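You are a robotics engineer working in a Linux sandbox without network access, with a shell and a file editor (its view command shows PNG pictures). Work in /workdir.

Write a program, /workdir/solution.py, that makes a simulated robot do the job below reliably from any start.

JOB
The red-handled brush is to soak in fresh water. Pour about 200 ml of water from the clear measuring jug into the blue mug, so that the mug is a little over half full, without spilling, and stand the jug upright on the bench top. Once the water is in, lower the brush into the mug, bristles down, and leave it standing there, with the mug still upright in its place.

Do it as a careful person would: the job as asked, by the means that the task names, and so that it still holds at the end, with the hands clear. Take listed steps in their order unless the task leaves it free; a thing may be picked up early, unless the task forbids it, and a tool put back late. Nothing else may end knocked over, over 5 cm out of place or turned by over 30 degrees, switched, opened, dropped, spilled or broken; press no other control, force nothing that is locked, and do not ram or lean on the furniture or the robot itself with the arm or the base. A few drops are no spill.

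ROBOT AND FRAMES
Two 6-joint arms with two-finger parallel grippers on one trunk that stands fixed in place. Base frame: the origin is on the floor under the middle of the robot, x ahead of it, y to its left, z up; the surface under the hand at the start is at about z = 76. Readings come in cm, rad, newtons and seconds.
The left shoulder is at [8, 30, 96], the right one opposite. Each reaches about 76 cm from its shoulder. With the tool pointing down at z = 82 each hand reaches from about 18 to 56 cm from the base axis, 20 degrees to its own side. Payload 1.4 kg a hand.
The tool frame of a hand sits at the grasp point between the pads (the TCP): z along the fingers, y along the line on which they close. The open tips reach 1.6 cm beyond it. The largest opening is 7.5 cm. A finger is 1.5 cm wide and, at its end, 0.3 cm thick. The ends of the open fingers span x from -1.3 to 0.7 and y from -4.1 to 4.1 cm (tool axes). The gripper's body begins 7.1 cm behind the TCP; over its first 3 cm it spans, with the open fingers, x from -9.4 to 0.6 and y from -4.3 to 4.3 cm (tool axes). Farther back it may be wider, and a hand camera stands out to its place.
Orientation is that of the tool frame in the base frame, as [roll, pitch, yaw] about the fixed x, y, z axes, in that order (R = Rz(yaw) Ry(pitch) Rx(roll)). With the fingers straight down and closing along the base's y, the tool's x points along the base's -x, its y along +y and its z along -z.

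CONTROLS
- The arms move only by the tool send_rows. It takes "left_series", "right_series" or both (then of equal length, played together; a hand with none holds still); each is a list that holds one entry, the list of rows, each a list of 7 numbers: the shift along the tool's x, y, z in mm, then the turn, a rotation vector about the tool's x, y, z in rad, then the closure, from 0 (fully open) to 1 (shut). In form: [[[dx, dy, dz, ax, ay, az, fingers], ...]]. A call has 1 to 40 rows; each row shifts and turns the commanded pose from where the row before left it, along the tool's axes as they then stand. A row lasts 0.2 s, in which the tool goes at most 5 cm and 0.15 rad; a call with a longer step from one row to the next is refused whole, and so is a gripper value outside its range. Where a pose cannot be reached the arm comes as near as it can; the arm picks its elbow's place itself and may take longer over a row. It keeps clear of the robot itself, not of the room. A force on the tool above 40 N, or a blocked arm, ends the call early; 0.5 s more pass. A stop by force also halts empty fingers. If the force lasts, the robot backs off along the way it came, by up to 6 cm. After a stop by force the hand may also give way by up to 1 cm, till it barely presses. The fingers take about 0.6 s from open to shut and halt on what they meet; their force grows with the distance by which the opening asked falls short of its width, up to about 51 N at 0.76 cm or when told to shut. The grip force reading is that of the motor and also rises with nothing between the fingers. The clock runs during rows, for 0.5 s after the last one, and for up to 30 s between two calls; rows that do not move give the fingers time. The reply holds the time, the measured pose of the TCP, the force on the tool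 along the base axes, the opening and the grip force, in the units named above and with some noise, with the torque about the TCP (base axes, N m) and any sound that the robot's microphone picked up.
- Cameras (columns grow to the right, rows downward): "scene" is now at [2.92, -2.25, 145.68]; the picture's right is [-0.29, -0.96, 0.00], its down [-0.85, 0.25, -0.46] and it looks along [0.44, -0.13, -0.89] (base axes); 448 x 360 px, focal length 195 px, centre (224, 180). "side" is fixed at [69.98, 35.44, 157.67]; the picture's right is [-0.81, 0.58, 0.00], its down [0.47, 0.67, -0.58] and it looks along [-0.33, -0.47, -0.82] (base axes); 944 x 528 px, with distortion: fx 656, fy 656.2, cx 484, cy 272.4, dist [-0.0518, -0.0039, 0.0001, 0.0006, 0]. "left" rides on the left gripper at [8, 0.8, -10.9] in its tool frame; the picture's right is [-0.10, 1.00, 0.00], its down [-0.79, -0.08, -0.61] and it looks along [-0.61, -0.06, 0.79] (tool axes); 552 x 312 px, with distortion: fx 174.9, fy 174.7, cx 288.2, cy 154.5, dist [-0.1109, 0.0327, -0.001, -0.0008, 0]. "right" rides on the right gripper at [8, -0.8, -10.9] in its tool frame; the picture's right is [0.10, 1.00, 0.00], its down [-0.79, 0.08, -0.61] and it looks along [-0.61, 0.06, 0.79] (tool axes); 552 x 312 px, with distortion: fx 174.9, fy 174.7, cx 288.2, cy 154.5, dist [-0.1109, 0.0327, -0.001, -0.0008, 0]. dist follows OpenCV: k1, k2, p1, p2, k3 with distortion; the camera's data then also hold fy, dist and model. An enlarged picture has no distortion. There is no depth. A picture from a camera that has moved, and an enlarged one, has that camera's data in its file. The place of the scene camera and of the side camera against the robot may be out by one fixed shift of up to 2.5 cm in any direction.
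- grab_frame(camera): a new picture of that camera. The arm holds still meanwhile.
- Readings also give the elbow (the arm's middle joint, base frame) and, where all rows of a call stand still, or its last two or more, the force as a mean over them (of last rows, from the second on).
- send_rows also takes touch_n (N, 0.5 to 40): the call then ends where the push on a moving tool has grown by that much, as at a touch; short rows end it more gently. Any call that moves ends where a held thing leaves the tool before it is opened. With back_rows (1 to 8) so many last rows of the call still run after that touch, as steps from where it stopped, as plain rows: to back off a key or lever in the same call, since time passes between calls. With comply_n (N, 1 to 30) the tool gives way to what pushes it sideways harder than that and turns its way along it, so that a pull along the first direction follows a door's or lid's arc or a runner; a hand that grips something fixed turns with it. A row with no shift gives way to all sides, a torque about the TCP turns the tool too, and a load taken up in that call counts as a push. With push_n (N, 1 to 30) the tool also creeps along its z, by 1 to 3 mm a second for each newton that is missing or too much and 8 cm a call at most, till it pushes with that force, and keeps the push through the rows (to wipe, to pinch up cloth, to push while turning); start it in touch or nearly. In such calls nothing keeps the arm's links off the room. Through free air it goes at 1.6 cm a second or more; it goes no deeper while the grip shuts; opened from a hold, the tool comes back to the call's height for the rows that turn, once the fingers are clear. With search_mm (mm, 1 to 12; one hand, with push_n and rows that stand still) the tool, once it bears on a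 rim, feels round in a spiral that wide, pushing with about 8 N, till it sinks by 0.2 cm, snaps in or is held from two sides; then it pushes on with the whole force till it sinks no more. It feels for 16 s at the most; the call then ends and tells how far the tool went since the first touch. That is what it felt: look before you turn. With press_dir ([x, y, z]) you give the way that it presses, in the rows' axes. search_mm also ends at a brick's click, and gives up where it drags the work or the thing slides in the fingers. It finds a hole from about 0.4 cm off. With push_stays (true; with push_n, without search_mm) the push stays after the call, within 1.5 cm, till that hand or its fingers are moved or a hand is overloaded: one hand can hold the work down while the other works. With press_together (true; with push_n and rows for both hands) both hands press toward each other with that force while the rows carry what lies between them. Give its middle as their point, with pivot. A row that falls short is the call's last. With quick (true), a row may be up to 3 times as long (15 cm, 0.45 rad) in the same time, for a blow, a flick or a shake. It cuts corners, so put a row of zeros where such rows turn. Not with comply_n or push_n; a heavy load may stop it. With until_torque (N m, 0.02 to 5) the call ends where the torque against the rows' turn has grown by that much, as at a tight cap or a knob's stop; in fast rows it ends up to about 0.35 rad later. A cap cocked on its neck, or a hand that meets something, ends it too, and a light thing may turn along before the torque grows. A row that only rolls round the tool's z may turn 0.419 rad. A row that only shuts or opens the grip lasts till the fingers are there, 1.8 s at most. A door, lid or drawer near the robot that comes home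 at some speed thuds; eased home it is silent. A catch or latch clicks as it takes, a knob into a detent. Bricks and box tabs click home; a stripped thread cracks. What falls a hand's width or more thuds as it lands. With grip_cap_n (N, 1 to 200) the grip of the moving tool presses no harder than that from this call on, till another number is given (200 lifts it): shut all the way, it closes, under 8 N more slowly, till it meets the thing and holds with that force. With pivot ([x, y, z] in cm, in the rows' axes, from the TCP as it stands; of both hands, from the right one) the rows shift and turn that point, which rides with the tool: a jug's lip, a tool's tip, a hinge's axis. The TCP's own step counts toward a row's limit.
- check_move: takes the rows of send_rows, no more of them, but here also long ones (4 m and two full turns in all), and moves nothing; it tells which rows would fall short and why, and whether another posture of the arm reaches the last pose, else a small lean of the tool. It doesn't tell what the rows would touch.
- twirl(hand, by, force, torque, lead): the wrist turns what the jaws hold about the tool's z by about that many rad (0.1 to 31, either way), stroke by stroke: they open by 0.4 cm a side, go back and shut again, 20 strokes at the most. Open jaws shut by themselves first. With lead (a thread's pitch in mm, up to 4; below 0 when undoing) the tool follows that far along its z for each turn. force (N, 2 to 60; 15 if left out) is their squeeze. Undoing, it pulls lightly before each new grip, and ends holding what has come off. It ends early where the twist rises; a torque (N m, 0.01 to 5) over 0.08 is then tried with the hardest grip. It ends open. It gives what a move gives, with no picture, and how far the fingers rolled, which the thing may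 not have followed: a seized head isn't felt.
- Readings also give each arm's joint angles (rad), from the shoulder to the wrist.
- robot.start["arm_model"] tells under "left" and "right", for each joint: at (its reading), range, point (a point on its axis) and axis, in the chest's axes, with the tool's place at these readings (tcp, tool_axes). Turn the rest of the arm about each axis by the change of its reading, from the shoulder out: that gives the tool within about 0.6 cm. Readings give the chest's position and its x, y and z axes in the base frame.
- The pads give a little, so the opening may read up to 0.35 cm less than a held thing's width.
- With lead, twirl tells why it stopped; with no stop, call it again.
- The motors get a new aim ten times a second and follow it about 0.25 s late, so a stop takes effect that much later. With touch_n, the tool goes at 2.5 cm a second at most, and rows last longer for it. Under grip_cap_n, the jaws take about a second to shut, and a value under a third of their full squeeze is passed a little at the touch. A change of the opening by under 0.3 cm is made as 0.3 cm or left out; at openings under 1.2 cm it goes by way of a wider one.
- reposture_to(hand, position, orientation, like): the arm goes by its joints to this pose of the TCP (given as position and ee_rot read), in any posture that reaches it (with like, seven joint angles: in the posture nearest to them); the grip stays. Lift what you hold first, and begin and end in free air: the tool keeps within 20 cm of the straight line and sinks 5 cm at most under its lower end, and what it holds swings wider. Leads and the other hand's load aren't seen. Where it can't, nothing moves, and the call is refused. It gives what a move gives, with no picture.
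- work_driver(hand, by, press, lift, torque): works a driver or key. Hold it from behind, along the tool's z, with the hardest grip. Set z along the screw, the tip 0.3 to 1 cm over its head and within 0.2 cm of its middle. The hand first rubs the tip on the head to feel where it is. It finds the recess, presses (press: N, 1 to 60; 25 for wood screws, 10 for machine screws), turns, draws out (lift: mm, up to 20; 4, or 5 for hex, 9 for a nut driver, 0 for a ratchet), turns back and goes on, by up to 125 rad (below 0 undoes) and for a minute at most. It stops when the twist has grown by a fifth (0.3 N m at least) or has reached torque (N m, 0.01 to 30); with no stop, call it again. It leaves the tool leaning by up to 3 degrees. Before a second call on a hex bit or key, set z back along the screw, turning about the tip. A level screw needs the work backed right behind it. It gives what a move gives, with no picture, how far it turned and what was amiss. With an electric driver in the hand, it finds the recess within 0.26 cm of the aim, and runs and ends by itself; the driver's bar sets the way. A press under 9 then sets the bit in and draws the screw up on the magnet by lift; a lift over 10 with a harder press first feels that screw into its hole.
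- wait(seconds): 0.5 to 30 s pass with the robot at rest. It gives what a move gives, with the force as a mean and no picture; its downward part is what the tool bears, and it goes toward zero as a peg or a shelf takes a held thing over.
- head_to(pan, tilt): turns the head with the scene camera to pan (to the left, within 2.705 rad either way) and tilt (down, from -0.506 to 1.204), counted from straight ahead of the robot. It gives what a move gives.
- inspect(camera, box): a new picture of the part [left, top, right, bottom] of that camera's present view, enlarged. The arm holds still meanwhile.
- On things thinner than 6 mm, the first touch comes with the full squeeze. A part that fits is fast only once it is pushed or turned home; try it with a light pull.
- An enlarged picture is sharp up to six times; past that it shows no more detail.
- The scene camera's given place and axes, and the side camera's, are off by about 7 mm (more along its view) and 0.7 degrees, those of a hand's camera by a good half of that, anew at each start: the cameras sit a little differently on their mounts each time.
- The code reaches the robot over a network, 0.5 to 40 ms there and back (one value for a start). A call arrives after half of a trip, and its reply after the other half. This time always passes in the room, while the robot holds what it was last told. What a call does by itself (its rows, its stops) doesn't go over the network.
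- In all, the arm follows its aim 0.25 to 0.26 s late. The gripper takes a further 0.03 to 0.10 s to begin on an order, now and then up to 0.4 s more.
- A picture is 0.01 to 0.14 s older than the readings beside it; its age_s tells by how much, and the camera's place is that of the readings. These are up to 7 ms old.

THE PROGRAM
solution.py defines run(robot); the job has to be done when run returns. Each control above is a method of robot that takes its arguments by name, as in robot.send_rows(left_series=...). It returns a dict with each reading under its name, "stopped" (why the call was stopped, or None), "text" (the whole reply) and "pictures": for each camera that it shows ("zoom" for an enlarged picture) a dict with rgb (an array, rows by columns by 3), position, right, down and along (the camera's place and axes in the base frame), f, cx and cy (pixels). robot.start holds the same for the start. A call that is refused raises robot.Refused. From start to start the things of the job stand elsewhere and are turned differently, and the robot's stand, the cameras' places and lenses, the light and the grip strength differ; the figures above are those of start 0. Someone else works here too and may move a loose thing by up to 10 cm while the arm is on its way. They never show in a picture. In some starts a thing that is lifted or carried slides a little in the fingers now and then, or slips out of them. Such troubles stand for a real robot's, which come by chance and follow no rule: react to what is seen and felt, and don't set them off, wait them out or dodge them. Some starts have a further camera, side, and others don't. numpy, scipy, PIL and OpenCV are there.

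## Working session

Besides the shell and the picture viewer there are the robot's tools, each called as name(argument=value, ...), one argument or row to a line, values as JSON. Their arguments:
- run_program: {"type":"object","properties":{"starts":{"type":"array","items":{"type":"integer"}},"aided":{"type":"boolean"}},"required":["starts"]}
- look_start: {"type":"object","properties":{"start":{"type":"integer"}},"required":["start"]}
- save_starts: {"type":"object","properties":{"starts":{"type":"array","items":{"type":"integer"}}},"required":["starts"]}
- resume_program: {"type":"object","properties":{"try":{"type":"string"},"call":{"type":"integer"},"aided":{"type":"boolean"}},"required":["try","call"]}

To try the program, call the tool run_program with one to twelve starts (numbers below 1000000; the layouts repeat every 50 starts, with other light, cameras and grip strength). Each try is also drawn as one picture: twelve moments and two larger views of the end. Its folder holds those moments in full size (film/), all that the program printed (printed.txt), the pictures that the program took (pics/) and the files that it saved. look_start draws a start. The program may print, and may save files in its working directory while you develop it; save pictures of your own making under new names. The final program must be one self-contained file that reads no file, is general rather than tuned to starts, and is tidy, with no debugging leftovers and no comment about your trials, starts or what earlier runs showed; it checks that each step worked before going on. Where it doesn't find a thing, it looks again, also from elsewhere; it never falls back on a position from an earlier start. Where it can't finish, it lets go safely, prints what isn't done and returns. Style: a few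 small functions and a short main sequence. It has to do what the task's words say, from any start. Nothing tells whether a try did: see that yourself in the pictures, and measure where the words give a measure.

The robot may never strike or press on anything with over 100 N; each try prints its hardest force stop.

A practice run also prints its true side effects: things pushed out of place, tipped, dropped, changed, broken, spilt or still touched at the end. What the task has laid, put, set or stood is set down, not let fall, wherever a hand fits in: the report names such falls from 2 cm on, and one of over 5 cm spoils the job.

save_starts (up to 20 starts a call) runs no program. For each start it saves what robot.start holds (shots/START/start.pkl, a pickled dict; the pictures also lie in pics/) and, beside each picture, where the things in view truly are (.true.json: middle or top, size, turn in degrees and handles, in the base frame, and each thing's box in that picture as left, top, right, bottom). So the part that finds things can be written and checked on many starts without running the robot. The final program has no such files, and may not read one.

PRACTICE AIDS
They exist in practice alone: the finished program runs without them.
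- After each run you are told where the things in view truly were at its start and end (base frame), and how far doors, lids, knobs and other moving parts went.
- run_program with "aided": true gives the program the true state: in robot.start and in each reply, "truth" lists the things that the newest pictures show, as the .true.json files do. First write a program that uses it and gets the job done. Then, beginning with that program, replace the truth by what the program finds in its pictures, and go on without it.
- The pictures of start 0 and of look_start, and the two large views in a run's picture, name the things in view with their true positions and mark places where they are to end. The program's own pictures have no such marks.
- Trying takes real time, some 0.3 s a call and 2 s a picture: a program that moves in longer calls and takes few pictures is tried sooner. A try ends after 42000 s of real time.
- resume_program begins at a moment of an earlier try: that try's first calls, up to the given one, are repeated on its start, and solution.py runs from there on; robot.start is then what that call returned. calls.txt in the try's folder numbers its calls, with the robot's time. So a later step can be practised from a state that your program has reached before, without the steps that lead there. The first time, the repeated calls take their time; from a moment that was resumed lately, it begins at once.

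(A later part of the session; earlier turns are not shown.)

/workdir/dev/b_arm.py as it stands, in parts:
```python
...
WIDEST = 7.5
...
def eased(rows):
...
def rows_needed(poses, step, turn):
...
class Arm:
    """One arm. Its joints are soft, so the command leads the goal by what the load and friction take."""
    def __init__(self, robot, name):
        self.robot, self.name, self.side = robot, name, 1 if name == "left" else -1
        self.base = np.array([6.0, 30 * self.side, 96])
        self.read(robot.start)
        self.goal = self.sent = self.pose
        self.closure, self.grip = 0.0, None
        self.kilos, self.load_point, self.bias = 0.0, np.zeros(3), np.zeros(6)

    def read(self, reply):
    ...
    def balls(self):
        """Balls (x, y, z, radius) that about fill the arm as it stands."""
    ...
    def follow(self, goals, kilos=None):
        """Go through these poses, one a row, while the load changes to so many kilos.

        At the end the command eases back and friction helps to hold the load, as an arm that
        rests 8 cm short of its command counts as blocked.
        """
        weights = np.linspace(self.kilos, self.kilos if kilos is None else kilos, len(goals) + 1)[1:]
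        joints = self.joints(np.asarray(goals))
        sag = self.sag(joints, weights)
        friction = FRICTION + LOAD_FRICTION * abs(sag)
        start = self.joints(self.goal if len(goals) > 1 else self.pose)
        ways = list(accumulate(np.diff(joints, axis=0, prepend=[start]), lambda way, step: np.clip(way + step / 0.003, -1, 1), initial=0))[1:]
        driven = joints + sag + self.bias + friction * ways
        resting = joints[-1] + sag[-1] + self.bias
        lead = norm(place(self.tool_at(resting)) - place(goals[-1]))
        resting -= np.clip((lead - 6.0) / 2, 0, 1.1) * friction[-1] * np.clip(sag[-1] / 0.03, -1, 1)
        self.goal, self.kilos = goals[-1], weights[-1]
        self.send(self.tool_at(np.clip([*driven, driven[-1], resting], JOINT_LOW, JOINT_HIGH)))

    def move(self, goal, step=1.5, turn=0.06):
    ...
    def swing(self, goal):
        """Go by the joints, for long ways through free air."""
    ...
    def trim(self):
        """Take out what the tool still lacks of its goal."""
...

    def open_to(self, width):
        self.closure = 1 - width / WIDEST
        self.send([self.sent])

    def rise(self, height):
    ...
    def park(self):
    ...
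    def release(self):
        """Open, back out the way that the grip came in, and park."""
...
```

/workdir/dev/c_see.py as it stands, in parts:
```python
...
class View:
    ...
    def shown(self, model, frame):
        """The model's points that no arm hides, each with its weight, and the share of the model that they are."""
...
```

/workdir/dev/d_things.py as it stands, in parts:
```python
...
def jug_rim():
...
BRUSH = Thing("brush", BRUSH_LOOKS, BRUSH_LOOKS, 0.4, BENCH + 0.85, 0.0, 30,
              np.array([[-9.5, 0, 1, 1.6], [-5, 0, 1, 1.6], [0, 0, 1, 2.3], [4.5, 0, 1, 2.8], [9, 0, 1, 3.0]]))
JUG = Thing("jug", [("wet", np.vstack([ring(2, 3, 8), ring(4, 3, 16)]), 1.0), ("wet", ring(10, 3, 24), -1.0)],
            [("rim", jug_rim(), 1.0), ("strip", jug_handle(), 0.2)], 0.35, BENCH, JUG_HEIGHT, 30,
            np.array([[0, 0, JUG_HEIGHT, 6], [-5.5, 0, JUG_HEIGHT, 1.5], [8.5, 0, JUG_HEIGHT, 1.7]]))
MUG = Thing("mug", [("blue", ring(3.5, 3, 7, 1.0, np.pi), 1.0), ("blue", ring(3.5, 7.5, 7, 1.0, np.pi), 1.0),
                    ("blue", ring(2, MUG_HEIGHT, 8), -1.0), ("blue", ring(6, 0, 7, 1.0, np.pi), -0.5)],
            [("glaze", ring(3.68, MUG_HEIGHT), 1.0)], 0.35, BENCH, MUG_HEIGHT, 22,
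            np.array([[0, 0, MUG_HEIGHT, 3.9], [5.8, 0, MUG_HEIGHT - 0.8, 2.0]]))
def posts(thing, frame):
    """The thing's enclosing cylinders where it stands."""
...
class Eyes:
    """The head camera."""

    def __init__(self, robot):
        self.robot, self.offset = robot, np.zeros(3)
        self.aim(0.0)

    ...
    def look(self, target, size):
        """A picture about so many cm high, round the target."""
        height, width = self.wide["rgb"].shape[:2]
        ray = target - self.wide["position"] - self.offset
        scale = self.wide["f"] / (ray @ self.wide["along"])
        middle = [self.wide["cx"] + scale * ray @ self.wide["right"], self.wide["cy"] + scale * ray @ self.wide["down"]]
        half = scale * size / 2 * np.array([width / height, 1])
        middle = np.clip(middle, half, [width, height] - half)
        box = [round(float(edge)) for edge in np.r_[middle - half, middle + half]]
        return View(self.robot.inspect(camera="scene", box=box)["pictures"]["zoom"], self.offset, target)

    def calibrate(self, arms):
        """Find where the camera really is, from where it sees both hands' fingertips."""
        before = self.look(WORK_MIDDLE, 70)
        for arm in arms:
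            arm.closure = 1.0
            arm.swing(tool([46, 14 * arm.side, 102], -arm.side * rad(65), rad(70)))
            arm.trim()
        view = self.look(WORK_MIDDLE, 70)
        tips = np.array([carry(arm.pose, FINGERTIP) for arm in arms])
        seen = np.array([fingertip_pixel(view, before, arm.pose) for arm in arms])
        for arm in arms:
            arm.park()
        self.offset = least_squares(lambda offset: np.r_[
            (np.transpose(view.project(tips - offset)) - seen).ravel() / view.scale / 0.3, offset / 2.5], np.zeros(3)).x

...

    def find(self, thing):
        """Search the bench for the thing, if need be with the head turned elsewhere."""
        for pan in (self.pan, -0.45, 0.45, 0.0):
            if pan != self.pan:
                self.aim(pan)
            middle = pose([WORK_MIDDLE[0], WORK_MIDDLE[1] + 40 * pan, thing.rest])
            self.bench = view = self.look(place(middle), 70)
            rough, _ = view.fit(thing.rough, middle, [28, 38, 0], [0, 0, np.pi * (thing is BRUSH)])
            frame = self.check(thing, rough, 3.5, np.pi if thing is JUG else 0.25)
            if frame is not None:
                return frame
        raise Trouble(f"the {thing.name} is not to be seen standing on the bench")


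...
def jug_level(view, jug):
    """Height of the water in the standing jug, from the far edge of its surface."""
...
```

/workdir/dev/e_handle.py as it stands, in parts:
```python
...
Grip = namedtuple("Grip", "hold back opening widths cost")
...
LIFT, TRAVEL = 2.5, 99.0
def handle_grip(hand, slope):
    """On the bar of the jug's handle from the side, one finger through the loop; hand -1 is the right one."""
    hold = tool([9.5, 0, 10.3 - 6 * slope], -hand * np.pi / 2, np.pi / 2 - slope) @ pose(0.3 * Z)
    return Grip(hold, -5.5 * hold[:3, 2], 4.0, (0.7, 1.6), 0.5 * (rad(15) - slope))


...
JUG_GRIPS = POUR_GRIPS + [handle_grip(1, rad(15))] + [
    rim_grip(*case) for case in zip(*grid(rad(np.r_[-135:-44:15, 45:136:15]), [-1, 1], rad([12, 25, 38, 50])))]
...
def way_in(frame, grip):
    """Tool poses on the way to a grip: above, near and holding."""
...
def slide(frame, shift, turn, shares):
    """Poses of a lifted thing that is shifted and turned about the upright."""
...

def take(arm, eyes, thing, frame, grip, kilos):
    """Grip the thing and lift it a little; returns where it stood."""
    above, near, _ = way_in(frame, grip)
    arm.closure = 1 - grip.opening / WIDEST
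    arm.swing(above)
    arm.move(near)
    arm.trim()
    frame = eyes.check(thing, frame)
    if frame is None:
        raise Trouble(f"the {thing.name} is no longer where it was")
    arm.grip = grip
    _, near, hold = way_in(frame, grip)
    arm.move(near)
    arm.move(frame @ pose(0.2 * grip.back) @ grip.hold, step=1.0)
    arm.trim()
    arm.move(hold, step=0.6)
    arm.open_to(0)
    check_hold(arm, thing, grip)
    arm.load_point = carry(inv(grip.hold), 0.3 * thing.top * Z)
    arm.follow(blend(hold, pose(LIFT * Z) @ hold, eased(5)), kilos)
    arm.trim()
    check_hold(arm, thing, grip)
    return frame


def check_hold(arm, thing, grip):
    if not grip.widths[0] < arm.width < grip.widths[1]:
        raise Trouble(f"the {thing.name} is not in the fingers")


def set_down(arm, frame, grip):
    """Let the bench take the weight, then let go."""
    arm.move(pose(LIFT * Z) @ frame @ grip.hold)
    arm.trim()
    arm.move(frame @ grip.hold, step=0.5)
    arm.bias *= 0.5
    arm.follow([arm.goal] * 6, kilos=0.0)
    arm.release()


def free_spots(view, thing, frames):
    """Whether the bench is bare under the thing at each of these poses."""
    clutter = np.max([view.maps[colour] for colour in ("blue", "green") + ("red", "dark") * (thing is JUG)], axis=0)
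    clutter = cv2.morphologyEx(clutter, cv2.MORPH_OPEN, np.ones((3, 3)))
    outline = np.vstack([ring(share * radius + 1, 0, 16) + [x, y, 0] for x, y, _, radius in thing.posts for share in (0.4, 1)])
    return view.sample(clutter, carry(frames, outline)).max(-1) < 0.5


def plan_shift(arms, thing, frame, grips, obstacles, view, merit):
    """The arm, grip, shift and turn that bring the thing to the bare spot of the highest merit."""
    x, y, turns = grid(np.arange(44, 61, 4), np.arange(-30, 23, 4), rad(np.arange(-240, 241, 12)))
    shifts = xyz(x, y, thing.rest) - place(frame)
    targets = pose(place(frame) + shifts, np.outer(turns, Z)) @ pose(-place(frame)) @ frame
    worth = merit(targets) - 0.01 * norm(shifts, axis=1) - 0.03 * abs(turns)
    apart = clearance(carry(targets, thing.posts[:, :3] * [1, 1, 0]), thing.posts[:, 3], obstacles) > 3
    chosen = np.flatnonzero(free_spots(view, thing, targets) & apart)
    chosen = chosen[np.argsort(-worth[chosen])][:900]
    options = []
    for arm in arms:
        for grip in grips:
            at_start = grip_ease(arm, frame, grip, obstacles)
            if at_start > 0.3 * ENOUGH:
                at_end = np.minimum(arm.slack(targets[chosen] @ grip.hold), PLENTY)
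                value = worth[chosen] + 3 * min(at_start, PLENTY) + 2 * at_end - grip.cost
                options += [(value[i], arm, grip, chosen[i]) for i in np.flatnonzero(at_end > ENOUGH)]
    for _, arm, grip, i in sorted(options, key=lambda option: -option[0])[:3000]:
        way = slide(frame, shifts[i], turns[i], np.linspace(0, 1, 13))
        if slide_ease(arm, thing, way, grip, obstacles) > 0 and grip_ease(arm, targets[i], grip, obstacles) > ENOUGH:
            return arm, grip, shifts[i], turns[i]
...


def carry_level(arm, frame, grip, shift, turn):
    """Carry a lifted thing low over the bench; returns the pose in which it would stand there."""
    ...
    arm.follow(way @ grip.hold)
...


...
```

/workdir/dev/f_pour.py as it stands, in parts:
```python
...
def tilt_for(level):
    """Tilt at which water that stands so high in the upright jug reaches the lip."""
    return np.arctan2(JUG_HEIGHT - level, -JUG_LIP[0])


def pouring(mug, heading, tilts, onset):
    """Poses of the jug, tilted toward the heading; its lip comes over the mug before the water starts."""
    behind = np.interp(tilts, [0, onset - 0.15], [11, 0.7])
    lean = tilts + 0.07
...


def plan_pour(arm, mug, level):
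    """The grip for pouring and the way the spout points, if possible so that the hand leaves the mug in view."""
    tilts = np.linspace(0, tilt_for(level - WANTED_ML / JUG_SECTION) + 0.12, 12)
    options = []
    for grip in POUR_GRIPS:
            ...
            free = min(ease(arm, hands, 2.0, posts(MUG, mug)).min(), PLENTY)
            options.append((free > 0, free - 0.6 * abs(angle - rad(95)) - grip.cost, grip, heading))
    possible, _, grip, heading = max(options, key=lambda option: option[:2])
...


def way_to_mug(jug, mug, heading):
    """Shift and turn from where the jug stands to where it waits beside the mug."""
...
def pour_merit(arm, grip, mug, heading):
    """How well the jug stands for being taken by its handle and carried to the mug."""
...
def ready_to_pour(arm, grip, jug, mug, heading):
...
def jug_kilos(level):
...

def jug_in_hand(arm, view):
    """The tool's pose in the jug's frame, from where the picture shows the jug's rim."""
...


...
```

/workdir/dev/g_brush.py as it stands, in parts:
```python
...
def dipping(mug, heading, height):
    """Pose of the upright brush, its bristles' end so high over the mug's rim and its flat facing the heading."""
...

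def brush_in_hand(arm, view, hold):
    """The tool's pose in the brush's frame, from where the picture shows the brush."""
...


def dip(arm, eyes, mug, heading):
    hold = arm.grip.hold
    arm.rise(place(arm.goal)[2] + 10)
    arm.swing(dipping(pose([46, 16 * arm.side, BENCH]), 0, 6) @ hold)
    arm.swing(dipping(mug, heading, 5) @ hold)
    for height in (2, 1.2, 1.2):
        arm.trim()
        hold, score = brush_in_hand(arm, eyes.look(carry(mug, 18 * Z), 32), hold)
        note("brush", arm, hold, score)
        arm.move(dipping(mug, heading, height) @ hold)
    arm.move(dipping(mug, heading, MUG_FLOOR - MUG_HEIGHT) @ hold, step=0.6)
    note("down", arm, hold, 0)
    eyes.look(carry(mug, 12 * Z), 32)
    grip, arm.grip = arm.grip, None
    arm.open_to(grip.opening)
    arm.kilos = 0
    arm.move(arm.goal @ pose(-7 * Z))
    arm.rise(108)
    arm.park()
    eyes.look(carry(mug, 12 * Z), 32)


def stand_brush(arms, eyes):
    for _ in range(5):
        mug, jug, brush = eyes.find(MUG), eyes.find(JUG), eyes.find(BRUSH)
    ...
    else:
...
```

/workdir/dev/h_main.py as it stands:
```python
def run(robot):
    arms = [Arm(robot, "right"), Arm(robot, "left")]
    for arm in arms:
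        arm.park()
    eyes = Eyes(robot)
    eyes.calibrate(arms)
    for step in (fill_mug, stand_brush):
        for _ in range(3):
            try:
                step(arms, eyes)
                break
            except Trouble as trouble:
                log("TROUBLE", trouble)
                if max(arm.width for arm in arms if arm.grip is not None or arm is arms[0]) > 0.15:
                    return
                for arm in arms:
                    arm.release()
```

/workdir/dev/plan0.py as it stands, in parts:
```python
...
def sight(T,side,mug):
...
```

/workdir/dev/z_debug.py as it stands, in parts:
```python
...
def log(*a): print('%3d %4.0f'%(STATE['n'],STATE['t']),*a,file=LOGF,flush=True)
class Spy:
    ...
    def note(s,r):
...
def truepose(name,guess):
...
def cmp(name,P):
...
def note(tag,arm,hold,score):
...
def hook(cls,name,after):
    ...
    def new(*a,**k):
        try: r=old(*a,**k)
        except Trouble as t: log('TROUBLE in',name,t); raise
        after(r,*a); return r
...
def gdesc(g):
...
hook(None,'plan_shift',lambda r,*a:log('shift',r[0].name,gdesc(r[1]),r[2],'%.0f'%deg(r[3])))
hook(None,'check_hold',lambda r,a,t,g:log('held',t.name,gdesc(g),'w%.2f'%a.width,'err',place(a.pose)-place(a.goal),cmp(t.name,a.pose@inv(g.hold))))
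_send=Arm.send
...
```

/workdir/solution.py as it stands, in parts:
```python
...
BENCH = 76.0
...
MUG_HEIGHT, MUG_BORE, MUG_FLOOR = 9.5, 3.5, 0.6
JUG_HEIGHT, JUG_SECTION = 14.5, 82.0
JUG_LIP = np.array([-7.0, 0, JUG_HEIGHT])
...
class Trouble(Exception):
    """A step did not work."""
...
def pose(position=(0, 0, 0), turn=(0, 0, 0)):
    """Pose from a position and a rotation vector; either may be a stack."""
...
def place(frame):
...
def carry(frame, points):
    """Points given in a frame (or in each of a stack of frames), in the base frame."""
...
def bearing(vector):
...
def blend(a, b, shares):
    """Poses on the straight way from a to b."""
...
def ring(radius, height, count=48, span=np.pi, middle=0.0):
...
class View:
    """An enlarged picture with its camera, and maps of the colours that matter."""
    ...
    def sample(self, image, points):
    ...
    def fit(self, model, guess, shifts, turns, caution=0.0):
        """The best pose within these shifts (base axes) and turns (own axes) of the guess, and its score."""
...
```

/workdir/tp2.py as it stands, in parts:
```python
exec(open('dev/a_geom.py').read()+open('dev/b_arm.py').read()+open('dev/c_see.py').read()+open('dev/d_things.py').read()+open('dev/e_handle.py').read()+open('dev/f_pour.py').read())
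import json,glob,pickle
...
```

```bash
cd /workdir; cp -r dev dev_bak1; python - <<'EOF'
import re
def sub(f,a,b,n=1):
    s=open(f).read(); assert s.count(a)>=1,(f,a); open(f,'w').write(s.replace(a,b) if n==0 else s.replace(a,b,n))
# ---- arm
f='dev/b_arm.py'
sub(f,"""        self.closure, self.grip = 0.0, None
""","""        self.closure, self.grip, self.trail = 0.0, None, []
""")
sub(f,"""        weights = np.linspace(self.kilos, self.kilos if kilos is None else kilos, len(goals) + 1)[1:]
""","""        if len(goals) > 36:
            self.follow(goals[:len(goals) // 2])
            return self.follow(goals[len(goals) // 2:], kilos)
        weights = np.linspace(self.kilos, self.kilos if kilos is None else kilos, len(goals) + 1)[1:]
""")
sub(f,"""        self.goal, self.kilos = goals[-1], weights[-1]
""","""        self.goal, self.kilos = goals[-1], weights[-1]
        self.trail.extend(goals)
""")
sub(f,"""    def open_to(self, width):""",'''    def retrace(self):
        """Go back to where the trail began, leaving out its loops."""
        way, index = [self.goal], len(self.trail)
        while index > 0:
            index = np.argmin([max(rows_needed([passed, way[-1]], 1.2, 0.06), 1) for passed in self.trail[:index]])
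            way.append(self.trail[index])
        self.follow(way)

    def open_to(self, width):''')
# ---- eyes
f='dev/d_things.py'
sub(f,"""    def __init__(self, robot):
        self.robot, self.offset = robot, np.zeros(3)
""","""    def __init__(self, robot, arms):
        self.robot, self.arms, self.offset = robot, arms, np.zeros(3)
""")
sub(f,"""        return View(self.robot.inspect(camera="scene", box=box)["pictures"]["zoom"], self.offset, target)
""","""        picture = self.robot.inspect(camera="scene", box=box)["pictures"]["zoom"]
        return View(picture, self.offset, target, np.vstack([arm.balls() for arm in self.arms]))
""")
sub(f,"def calibrate(self, arms):","def calibrate(self):")
sub(f,"for arm in arms","for arm in self.arms",0)
sub(f,"""    def find(self, thing):""",'''    def confirm(self, thing, frame):
        """Make sure that the thing still stands there, as far as the arms leave it in view."""
        view = self.look(carry(frame, 0.6 * thing.top * Z), thing.size)
        _, score = view.fit(thing.fine, frame, [0.4, 0.4, 0], [0, 0, 0.04])
        if view.shown(thing.fine, frame)[1] > 0.25 and score < 0.6 * thing.least_score:
            raise Trouble(f"the {thing.name} is no longer where it was")

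    def find(self, thing):''')
open(f,'a').write('''
def mug_content(eyes, mug):
    """Millilitres in the mug, from the water line on its far wall; 0 while that is out of sight."""
    view = eyes.look(carry(mug, 7 * Z), MUG.size)
    levels = np.arange(2.0, 9.0, 0.05)
    wall = np.array([ring(MUG_BORE - 0.05, level, 21, 0.9, bearing(place(mug) - view.eye)) for level in levels]) + place(mug)
    rays = view.eye - wall
    mouth = wall + rays * (BENCH + MUG_HEIGHT - wall[..., 2:]) / rays[..., 2:] - place(mug)
    hidden = (norm(mouth[..., :2], axis=-1) > MUG_BORE - 0.2) | (view.sample(view.clear, wall) < 0.5)
    colour = np.ma.array(view.sample(view.grey, wall), mask=hidden)
    steps = colour[12:] - colour[:-12]
    steps = np.where(steps.count(1) >= 5, np.ma.median(steps, axis=1), 0)
    if steps.max() < 0.07:
        return 0.0
    near = (abs(np.arange(len(steps)) - steps.argmax()) < 8) * np.maximum(steps - 0.6 * steps.max(), 0)
    return (np.average(levels[6:-6], weights=near) - MUG_FLOOR) * np.pi * MUG_BORE ** 2

''')
# ---- handling
f='dev/e_handle.py'
sub(f,"@ pose(0.3 * Z)\n    return Grip(hold, -5.5","@ pose(0.7 * Z)\n    return Grip(hold, -6.0")
s=open(f).read()
a=s.index("def take("); b=s.index("def free_spots(")
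s=s[:a]+'''def take(arm, eyes, thing, frame, grip, kilos):
    """Grip the thing and lift it a little."""
    above, near, hold = way_in(frame, grip)
    arm.closure = 1 - grip.opening / WIDEST
    arm.swing(above)
    arm.move(near)
    arm.trim()
    eyes.confirm(thing, frame)
    arm.grip = grip
    arm.move(frame @ pose(0.45 * grip.back) @ grip.hold, step=1.0)
    arm.trim()
    eyes.confirm(thing, frame)
    arm.move(hold, step=0.7)
    arm.open_to(0)
    check_hold(arm, thing)
    arm.load_point, arm.trail = carry(inv(grip.hold), 0.3 * thing.top * Z), [pose(LIFT * Z) @ hold]
    arm.follow(blend(hold, arm.trail[0], eased(5)), kilos)
    arm.trim()
    check_hold(arm, thing)


def check_hold(arm, thing):
    if not arm.grip.widths[0] < arm.width < arm.grip.widths[1]:
        raise Trouble(f"the {thing.name} is not in the fingers")


def set_down(arm):
    """Lower the lifted thing till the bench takes its weight, then let go."""
    arm.trim()
    arm.shift(-LIFT * Z, step=0.5)
    arm.bias *= 0.5
    arm.follow([arm.goal] * 6, kilos=0.0)
    arm.release()


def put_back(arm):
    """Return what the hand holds to where it was taken, and clear the hand away."""
    if arm.kilos > 0 and arm.width > 0.1:
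        arm.retrace()
        set_down(arm)
    else:
        arm.release()


'''+s[b:]
a=s.index("def carry_level(")
s=s[:a]+'''def carry_level(arm, frame, shift, turn):
    """Carry a lifted thing low over the bench."""
    arm.follow(slide(frame, shift, turn, eased(max(norm(shift) / 1.3, abs(turn) / 0.09))) @ arm.grip.hold)


def shift_thing(arms, eyes, thing, frame, grips, obstacles, merit, kilos):
    """Move the thing to where it is easier to take."""
    arm, grip, shift, turn = plan_shift(arms, thing, frame, grips, obstacles, eyes.bench, merit)
    take(arm, eyes, thing, frame, grip, kilos)
    carry_level(arm, frame, shift, turn)
    set_down(arm)


'''
open(f,'w').write(s)
# ---- pouring
f='dev/f_pour.py'
sub(f,'''    """Tilt at which water that stands so high in the upright jug reaches the lip."""
    return np.arctan2(JUG_HEIGHT - level, -JUG_LIP[0])''','''    """Tilt at which water that stands so high in the upright jug runs over the lip."""
    return rad(79 - 4.5 * level)''')
sub(f,"[0, onset - 0.15], [11, 0.7]","[0, onset - 0.17], [12, 0.7]")
sub(f,"/ JUG_SECTION) + 0.12, 12)\n","/ JUG_SECTION) + 0.07, 12)\n    liked = rad(np.interp(norm((place(mug) - arm.base)[:2]), [58, 76], [110, 80]))\n")
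sub(f,"abs(angle - rad(95))","abs(angle - liked)")
s=open(f).read()
a=s.index("def jug_in_hand(")
s=s[:a]+'''def in_hand(arm, view, model, hold, shifts, turns):
    """The tool's pose in the frame of the thing that it holds, as the picture shows it, and the score of that."""
    grasp = pose(place(hold))
    model = [(colour, points - place(grasp), weight) for colour, points, weight in model]
    seen, score = view.fit(model, arm.pose @ inv(hold) @ grasp, shifts, turns, caution=0.05)
    return inv(seen @ inv(grasp)) @ arm.pose, score


def jug_in_hand(arm, eyes, hold, leeway):
    rim = jug_rim()
    out = 0.25 * (rim * [1, 1, 0] / norm(rim[:, :2], axis=1, keepdims=True) + Z)
    view = eyes.look(carry(arm.pose @ inv(hold), [-1, 0, JUG_HEIGHT - 1]), JUG.size)
    hold, score = in_hand(arm, view, [("rim", rim, 0.7), ("wall", rim - out, 0.3), ("wall", rim + out, -0.3)],
                          hold, leeway * np.full(3, 1.5), leeway * np.array([0.12, 0.22, 0.17]))
    if score < 0.17:
        raise Trouble("the jug does not sit in the hand as it should")
    return hold


def aim_spout(arm, eyes, mug, heading, tilt, onset):
    """Tilt the jug so far, its lip over the mug; returns how it sits in the hand."""
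    eyes.confirm(MUG, mug)
    hold, shares = jug_in_hand(arm, eyes, arm.grip.hold, 1.0), eased(16)
    arm.follow(pose(np.outer(1.5 * shares, Z)) @ pouring(mug, heading, shares * tilt, onset) @ hold)
    arm.trim()
    hold = jug_in_hand(arm, eyes, hold, 0.7)
    eyes.confirm(MUG, mug)
    arm.move(pouring(mug, heading, tilt, onset) @ hold)
    return hold


def pour(arm, eyes, mug, heading, level):
    onset, kilos = tilt_for(level), arm.kilos
    tilt = onset - 0.26
    hold = aim_spout(arm, eyes, mug, heading, tilt, onset)
    amount = 0
    for step, count in ((0.26 + rad(9), 7), (rad(2.5), 5)):
        arm.follow(pouring(mug, heading, tilt + step * eased(step / 0.08), onset) @ hold, kilos - max(amount, 60) / 1000)
        tilt += step
        for _ in range(count):
            amount = mug_content(eyes, mug)
            arm.read(arm.robot.wait(seconds=0.5))
    amount = mug_content(eyes, mug)
    arm.follow(pouring(mug, heading, tilt - 0.3 * np.array([0.4, 0.75, 0.95, 1]), onset) @ hold, kilos - amount / 1000)
    mug_content(eyes, mug)


def fill_mug(arms, eyes):
    arm = arms[0]
    for _ in range(5):
        mug, jug = eyes.find(MUG), eyes.find(JUG)
        level = jug_level(eyes.close, jug)
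        grip, heading = plan_pour(arm, mug, level)
        if ready_to_pour(arm, grip, jug, mug, heading):
            break
        shift_thing([arm], eyes, JUG, jug, JUG_GRIPS, posts(MUG, mug), pour_merit(arm, grip, mug, heading), jug_kilos(level))
    else:
        raise Trouble("the jug would not come to stand handy")
    mug_content(eyes, mug)
    take(arm, eyes, JUG, jug, grip, jug_kilos(level))
    carry_level(arm, jug, *way_to_mug(jug, mug, heading))
    pour(arm, eyes, mug, heading, level)
    put_back(arm)
    mug_content(eyes, mug)
    jug = eyes.find(JUG)
    jug_level(eyes.close, jug)


'''
open(f,'w').write(s)
f='dev/g_brush.py'
s=open(f).read()
a=s.index("def brush_in_hand("); b=s.index("def stand_brush(")
s=s[:a]+'''def dip(arm, eyes, mug, heading):
    """Turn the held brush upright, line it up over the mug, lower it to the bottom and let go."""
    hold = arm.grip.hold
    arm.rise(place(arm.goal)[2] + 10)
    arm.swing(dipping(pose([46, 16 * arm.side, BENCH]), 0, 6) @ hold)
    eyes.confirm(MUG, mug)
    arm.swing(dipping(mug, heading, 5) @ hold)
    for height in (2, 1.2, 1.2):
        arm.trim()
        view = eyes.look(carry(mug, 18 * Z), 32)
        hold, score = in_hand(arm, view, BRUSH.fine, hold, [1.5, 1.5, 2.5], [0.1, 0.25, 0.25])
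        arm.move(dipping(mug, heading, height) @ hold)
    arm.move(dipping(mug, heading, MUG_FLOOR - MUG_HEIGHT) @ hold, step=0.6)
    eyes.look(carry(mug, 12 * Z), 32)
    grip, arm.grip = arm.grip, None
    arm.open_to(grip.opening)
    arm.kilos = 0
    arm.move(arm.goal @ pose(-7 * Z))
    arm.rise(108)
    arm.park()
    eyes.look(carry(mug, 12 * Z), 32)


'''+s[b:]
open(f,'w').write(s)
open('dev/h_main.py','w').write('''def run(robot):
    arms = [Arm(robot, "right"), Arm(robot, "left")]
    for arm in arms:
        arm.park()
    eyes = Eyes(robot, arms)
    eyes.calibrate()
    for step in (fill_mug, stand_brush):
        for _ in range(3):
            try:
                step(arms, eyes)
                break
            except Trouble as trouble:
                log("TROUBLE", trouble)
                for arm in arms:
                    put_back(arm)
''')
f='dev/z_debug.py'
sub(f,"hook(None,'check_hold',lambda r,a,t,g:log('held',t.name,gdesc(g),'w%.2f'%a.width,'err',place(a.pose)-place(a.goal),cmp(t.name,a.pose@inv(g.hold))))",
"""hook(None,'check_hold',lambda r,a,t:log('held',t.name,gdesc(a.grip),'w%.2f'%a.width,'err',place(a.pose)-place(a.goal),cmp(t.name,a.pose@inv(a.grip.hold))))
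hook(None,'in_hand',lambda r,a,*k:note('inhand',a,r[0],r[1]))
hook(View,'shown',lambda r,*a:STATE.__setitem__('share',r[1]))
hook(Eyes,'confirm',lambda r,e,t,f:log('confirm',t.name,'s%.2f share %.2f'%(STATE['score'],STATE['share']),cmp(t.name,f)[:28]))
def mc(r,e,m):
    a=e.arms[0]; J=truepose('jug',a.pose@inv(a.grip.hold)) if a.grip is not None else None; M=truepose('mug',m)
    log('mug %.0f ml'%r,'t %.1f'%STATE['t'],'' if J is None else 'tilt %.1f lip %s lead %.1f'%(deg(np.arccos(J[2,2])),carry(J,JUG_LIP)-carry(M,9.5*Z),norm(place(a.sent)-place(a.pose))))
hook(None,'mug_content',mc)""")
sub(f,"except Trouble as t: log('TROUBLE in',name,t); raise","except Trouble as t: log('TROUBLE in',name,t,'s%.2f share %.2f'%(STATE.get('score',0),STATE.get('share',0))); raise")
EOF
./mkd.sh z_debug.py; python -c "import ast;ast.parse(open('solution.py').read())"; timeout 550 python tp1.py
```

```text
0 g15 100 r rim-78/25 e0.52 (60,-18,-73) | [l x3 a30 e0.31 (48,18,-108)] l x-6 a0 h-32 m2.9 t1.3
1 g15 110 r rim-118/50 e0.35 (60,-18,-77) | [l x-6 a15 e0.46 (44,18,-132)] l x-6 a0 h-23 m2.9 t1.3
2 g15 95 r rim-69/38 e0.44 (60,-18,-82) | [l x3 a15 e0.31 (48,18,-108)] l x-6 a0 h-30 m2.9 t1.2
3 g15 105 r rim61/50 e0.64 (52,-18,-32) | [l x-6 a42 e0.54 (48,18,-104)] l x-6 a-10 h-33 m2.9 t1.3
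4 g15 110 r rim-88/50 e0.49 (52,-6,-85) | l x-6 a-10 h-25 m2.9 t0.1
5 g15 110 | [l x-6 a30 e0.49 (48,22,-96)] l x-6 a-10 h-30 m2.9 t1.2
6 g15 100 r rim-63/25 e0.46 (60,-18,-79) | l x-4 a0 h-33 m2.5 t0.1
7 g5 80 r rim-86/25 e0.70 (56,-2,-106) | [l x-6 a-15 e0.35 (48,6,-99)] l x-6 a-10 h-28 m2.9 t0.7
8 g15 100 r rim58/50 e0.45 (56,-14,-74) | [l x3 a42 e0.31 (44,22,-144)] l x-6 a0 h-29 m2.9 t1.3
9 g15 105 r rim108/25 e0.30 (44,-22,-66) | [l x-6 a15 e0.32 (48,14,-96)] l x-6 a-10 h-44 m2.9 t1.2
10 g15 100 r rim-78/25 e0.51 (60,-22,-85) | [l x-6 a-0 e0.30 (48,6,39)] l x-6 a-10 h-40 m2.9 t1.1
11 g15 100 r rim-95/38 e0.53 (56,-22,-89) | [l x-6 a-15 e0.67 (48,6,-102)] l x-6 a-10 h-40 m2.9 t1.0
12 g15 100 r rim-50/38 e0.36 (52,-14,-117) | [l x-6 a30 e0.60 (48,18,-96)] l x-6 a-10 h-32 m2.9 t1.4
13 g15 110 r rim-93/25 e0.66 (44,-22,-66) | [l x-6 a15 e0.32 (44,14,-132)] l x-6 a0 h-2 m2.9 t1.4
14 g15 105 r rim-56/25 e0.40 (52,-14,-99) | [l x-4 a15 e0.35 (48,22,-96)] l x-6 a-10 h-27 m2.9 t1.3
15 g15 105 r rim-110/38 e0.54 (60,-14,-74) | [l x-4 a15 e0.35 (44,22,-144)] l x-6 a0 h-16 m2.9 t1.3
16 g15 100 | l x-8 a-20 h-39 m2.3 t0.0
17 g15 95 | [l x-6 a-30 e0.35 (52,10,45)] l x-6 a-10 h-39 m2.9 t1.0
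18 g5 80 r rim-91/50 e0.41 (60,-18,-53) | l x-4 a0 h-27 m2.8 t0.1
19 g15 100 | [l x-6 a30 e0.43 (48,14,-108)] l x-6 a0 h-41 m2.9 t1.0
20 g15 100 r rim-63/25 e0.55 (60,-14,-71) | [l x-4 a15 e0.36 (48,18,-101)] l x-6 a-10 h-30 m2.9 t1.3
21 g15 110 | l x-6 a-10 h-37 m2.9 t0.0
22 g15 95 r rim118/50 e0.28 (52,-18,-128) | [l x3 a30 e0.33 (48,18,-108)] l x-6 a0 h-30 m2.9 t1.2
23 g15 110 r rim-110/38 e0.41 (56,-22,-73) | [l x-6 a30 e0.27 (48,18,-108)] l x-6 a0 h-39 m2.9 t1.4
24 g15 110 r rim-93/25 e0.68 (52,-26,-84) | [l x-6 a15 e0.37 (44,10,-116)] l x-6 a-10 h-43 m2.9 t1.4
25 g15 110 r rim-84/38 e0.31 (56,-18,-70) | [l x-4 a15 e0.35 (48,22,-96)] l x-6 a-10 h-34 m2.9 t1.3
26 g15 90 | l x-6 a0 h-33 m2.8 t0.0
27 g15 110 | l x-6 a-10 h-38 m2.9 t0.0
28 g15 105 r rim-69/38 e0.34 (60,-18,-76) | [l x-6 a30 e0.52 (48,18,-96)] l x-6 a-10 h-35 m2.9 t1.3
29 g15 90 | [l x-4 a30 e0.33 (48,18,-108)] l x-6 a0 h-34 m2.9 t0.9
30 g15 105 r rim46/50 e0.38 (44,-14,-20) | l x-6 a-10 h-31 m2.9 t0.1
31 g15 105 r rim69/38 e0.47 (48,-18,-31) | l x-6 a-10 h-24 m2.9 t0.1
32 g15 95 | l x-4 a0 h-36 m2.7 t0.0
33 g15 110 r rim-106/50 e0.29 (56,-18,-39) | l x-4 a0 h-15 m2.5 t0.1
34 g15 100 r rim106/50 e0.29 (52,-22,-79) | [l x-6 a30 e0.60 (48,18,-96)] l x-6 a-10 h-38 m2.9 t1.1
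35 g15 110 r rim-76/50 e0.68 (56,-18,-67) | l x-6 a-10 h-34 m2.9 t0.1
36 g15 110 r rim-93/25 e0.71 (56,-22,-70) | l x-6 a0 h-40 m2.9 t0.1
37 g15 110 r rim-108/25 e0.42 (56,-18,-58) | l x-6 a-10 h-32 m2.9 t0.1
38 g15 85 | [r x-6 a42 e0.50 (48,2,-103)] l x-6 a-10 h-33 m2.9 t0.7
39 g15 90 r rim-103/50 e0.65 (60,-14,-88) | l x-8 a-30 h-24 m2.3 t0.1
40 g15 105 r rim-116/25 e0.41 (60,-14,-73) | [l x-4 a-15 e0.28 (48,18,50)] l x-6 a-10 h-26 m2.9 t1.3
41 g15 110 r rim-56/25 e0.34 (52,-14,-96) | [l x-6 a30 e0.28 (44,18,-108)] l x-6 a-10 h-32 m2.9 t1.3
42 g5 80 r rim-73/50 e0.57 (60,-14,-123) | l x-8 a-20 h-17 m2.5 t0.1
43 g15 90 r rim91/50 e0.65 (48,-26,-80) | [r x-6 a42 e0.39 (44,2,-108)] l x-6 a0 h-19 m2.9 t0.7
44 g15 100 r rim-84/38 e0.52 (60,-26,-77) | [l x-6 a30 e0.60 (48,18,-108)] l x-6 a0 h-38 m2.9 t0.9
45 g15 110 r rim-58/50 e0.38 (60,-22,-137) | [l x-4 a30 e0.30 (48,14,-108)] l x-6 a0 h-40 m2.9 t1.3
46 g15 110 r rim-93/25 e0.30 (56,-18,-65) | l x-6 a0 h-35 m2.9 t0.1
47 g15 105 | l x-6 a0 h-33 m2.9 t0.0
48 g15 100 | TROUBLE the brush is out of reach t1.2
49 g15 105 | l x-6 a-10 h-37 m2.9 t0.0
```

run_program(
  starts=[49,27],
  aided=true,
)

```text
start 49: the program ran to its end; ended at 195 s after 137 calls; force stops 0; side effects: none; picture: runs/025_start49/film.png
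truly, at the start (base frame, cm): measuring jug middle [53.5, -20.3, 83.2], turned -70.0 degrees; mug middle [60.2, -1.8, 80.7], turned 104.0 degrees; wooden bench top top [68.0, 25.0, 76.0], turned -90.0 degrees; dusting brush middle [35.9, 12.0, 76.8], turned -113.0 degrees; insulating tape middle [54.0, -45.0, 76.9], turned -90.0 degrees; right bench drawer middle [45.4, -11.0, 63.6], slid to 0.0 (shut 0.0, open 34.0); white fan head middle [75.5, 44.0, 92.0], turned -152.0 degrees; white guard nut middle [75.5, 44.0, 84.6], turned -152.0 degrees; rear fan guard middle [75.5, 44.0, 80.9], turned -152.0 degrees; swing knob middle [71.5, 51.5, 95.5], slid to 0.0 (shut 0.0, open 0.8); motor shaft middle [75.5, 44.0, 80.6], turned to 0.0 degrees (shut 0.0, open 360.0); black speed dial middle [79.0, 26.5, 91.8], turned to 0.0 degrees (shut 0.0, open 135.0); left bench drawer middle [45.4, 61.0, 63.6], slid to 0.0 (shut 0.0, open 34.0); neck bracket middle [79.6, 36.3, 91.7], turned to -0.0 degrees (shut 0.0, open 35.0); round fan neck middle [82.3, 31.1, 91.8], turned -152.0 degrees; grey motor lead middle [81.0, 33.7, 100.9]
truly, at the end (base frame, cm): measuring jug middle [59.4, -22.0, 83.2], turned -35.0 degrees; mug middle [60.2, -1.8, 80.7], turned 104.0 degrees; wooden bench top top [68.0, 25.0, 76.0], turned -90.0 degrees; dusting brush middle [58.6, -2.0, 86.9], turned -37.0 degrees; insulating tape middle [54.0, -45.0, 76.9], turned -90.0 degrees
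truly, parts that move: right bench drawer slides from 0 (shut) to 340 (open) mm: 0 at the start, 0 to 0 on the way, 0 at the end; swing knob slides from 0 (shut) to 8 (open) mm: 0 at the start, 0 to 0 on the way, 0 at the end; motor shaft turns from 0 (shut) to 360 (open) degrees: 0 at the start, 0 to 0 on the way, 0 at the end; black speed dial turns from 0 (shut) to 135 (open) degrees: 0 at the start, 0 to 0 on the way, 0 at the end; left bench drawer slides from 0 (shut) to 340 (open) mm: 0 at the start, 0 to 0 on the way, 0 at the end; neck bracket turns from 0 (shut) to 35 (open) degrees: -0 at the start, -0 to -0 on the way, -0 at the end

start 27: the program ran to its end; ended at 265 s after 196 calls; force stops 0; side effects: spilled 80 ml or g; something was spilt; picture: runs/025_start27/film.png
truly, at the start (base frame, cm): measuring jug middle [54.6, -16.7, 83.2], turned -21.0 degrees; mug middle [54.4, 0.4, 80.7], turned 52.0 degrees; wooden bench top top [73.0, 30.0, 76.0], turned -90.0 degrees; dusting brush middle [40.9, 20.4, 76.8], turned 70.0 degrees; insulating tape middle [59.0, -40.0, 76.9], turned -90.0 degrees; right bench drawer middle [50.4, -6.0, 63.6], slid to 0.0 (shut 0.0, open 34.0); black speed dial middle [84.0, 31.5, 91.8], turned to 0.0 degrees (shut 0.0, open 135.0)
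truly, at the end (base frame, cm): measuring jug middle [60.5, -19.3, 83.2], turned -62.0 degrees; mug middle [54.4, 0.4, 80.7], turned 52.0 degrees; wooden bench top top [73.0, 30.0, 76.0], turned -90.0 degrees; dusting brush middle [51.4, 0.9, 86.9], turned -44.0 degrees; insulating tape middle [59.0, -40.0, 76.9], turned -90.0 degrees
truly, parts that move: right bench drawer slides from 0 (shut) to 340 (open) mm: 0 at the start, 0 to 0 on the way, 0 at the end; black speed dial turns from 0 (shut) to 135 (open) degrees: 0 at the start, 0 to 0 on the way, 0 at the end
```

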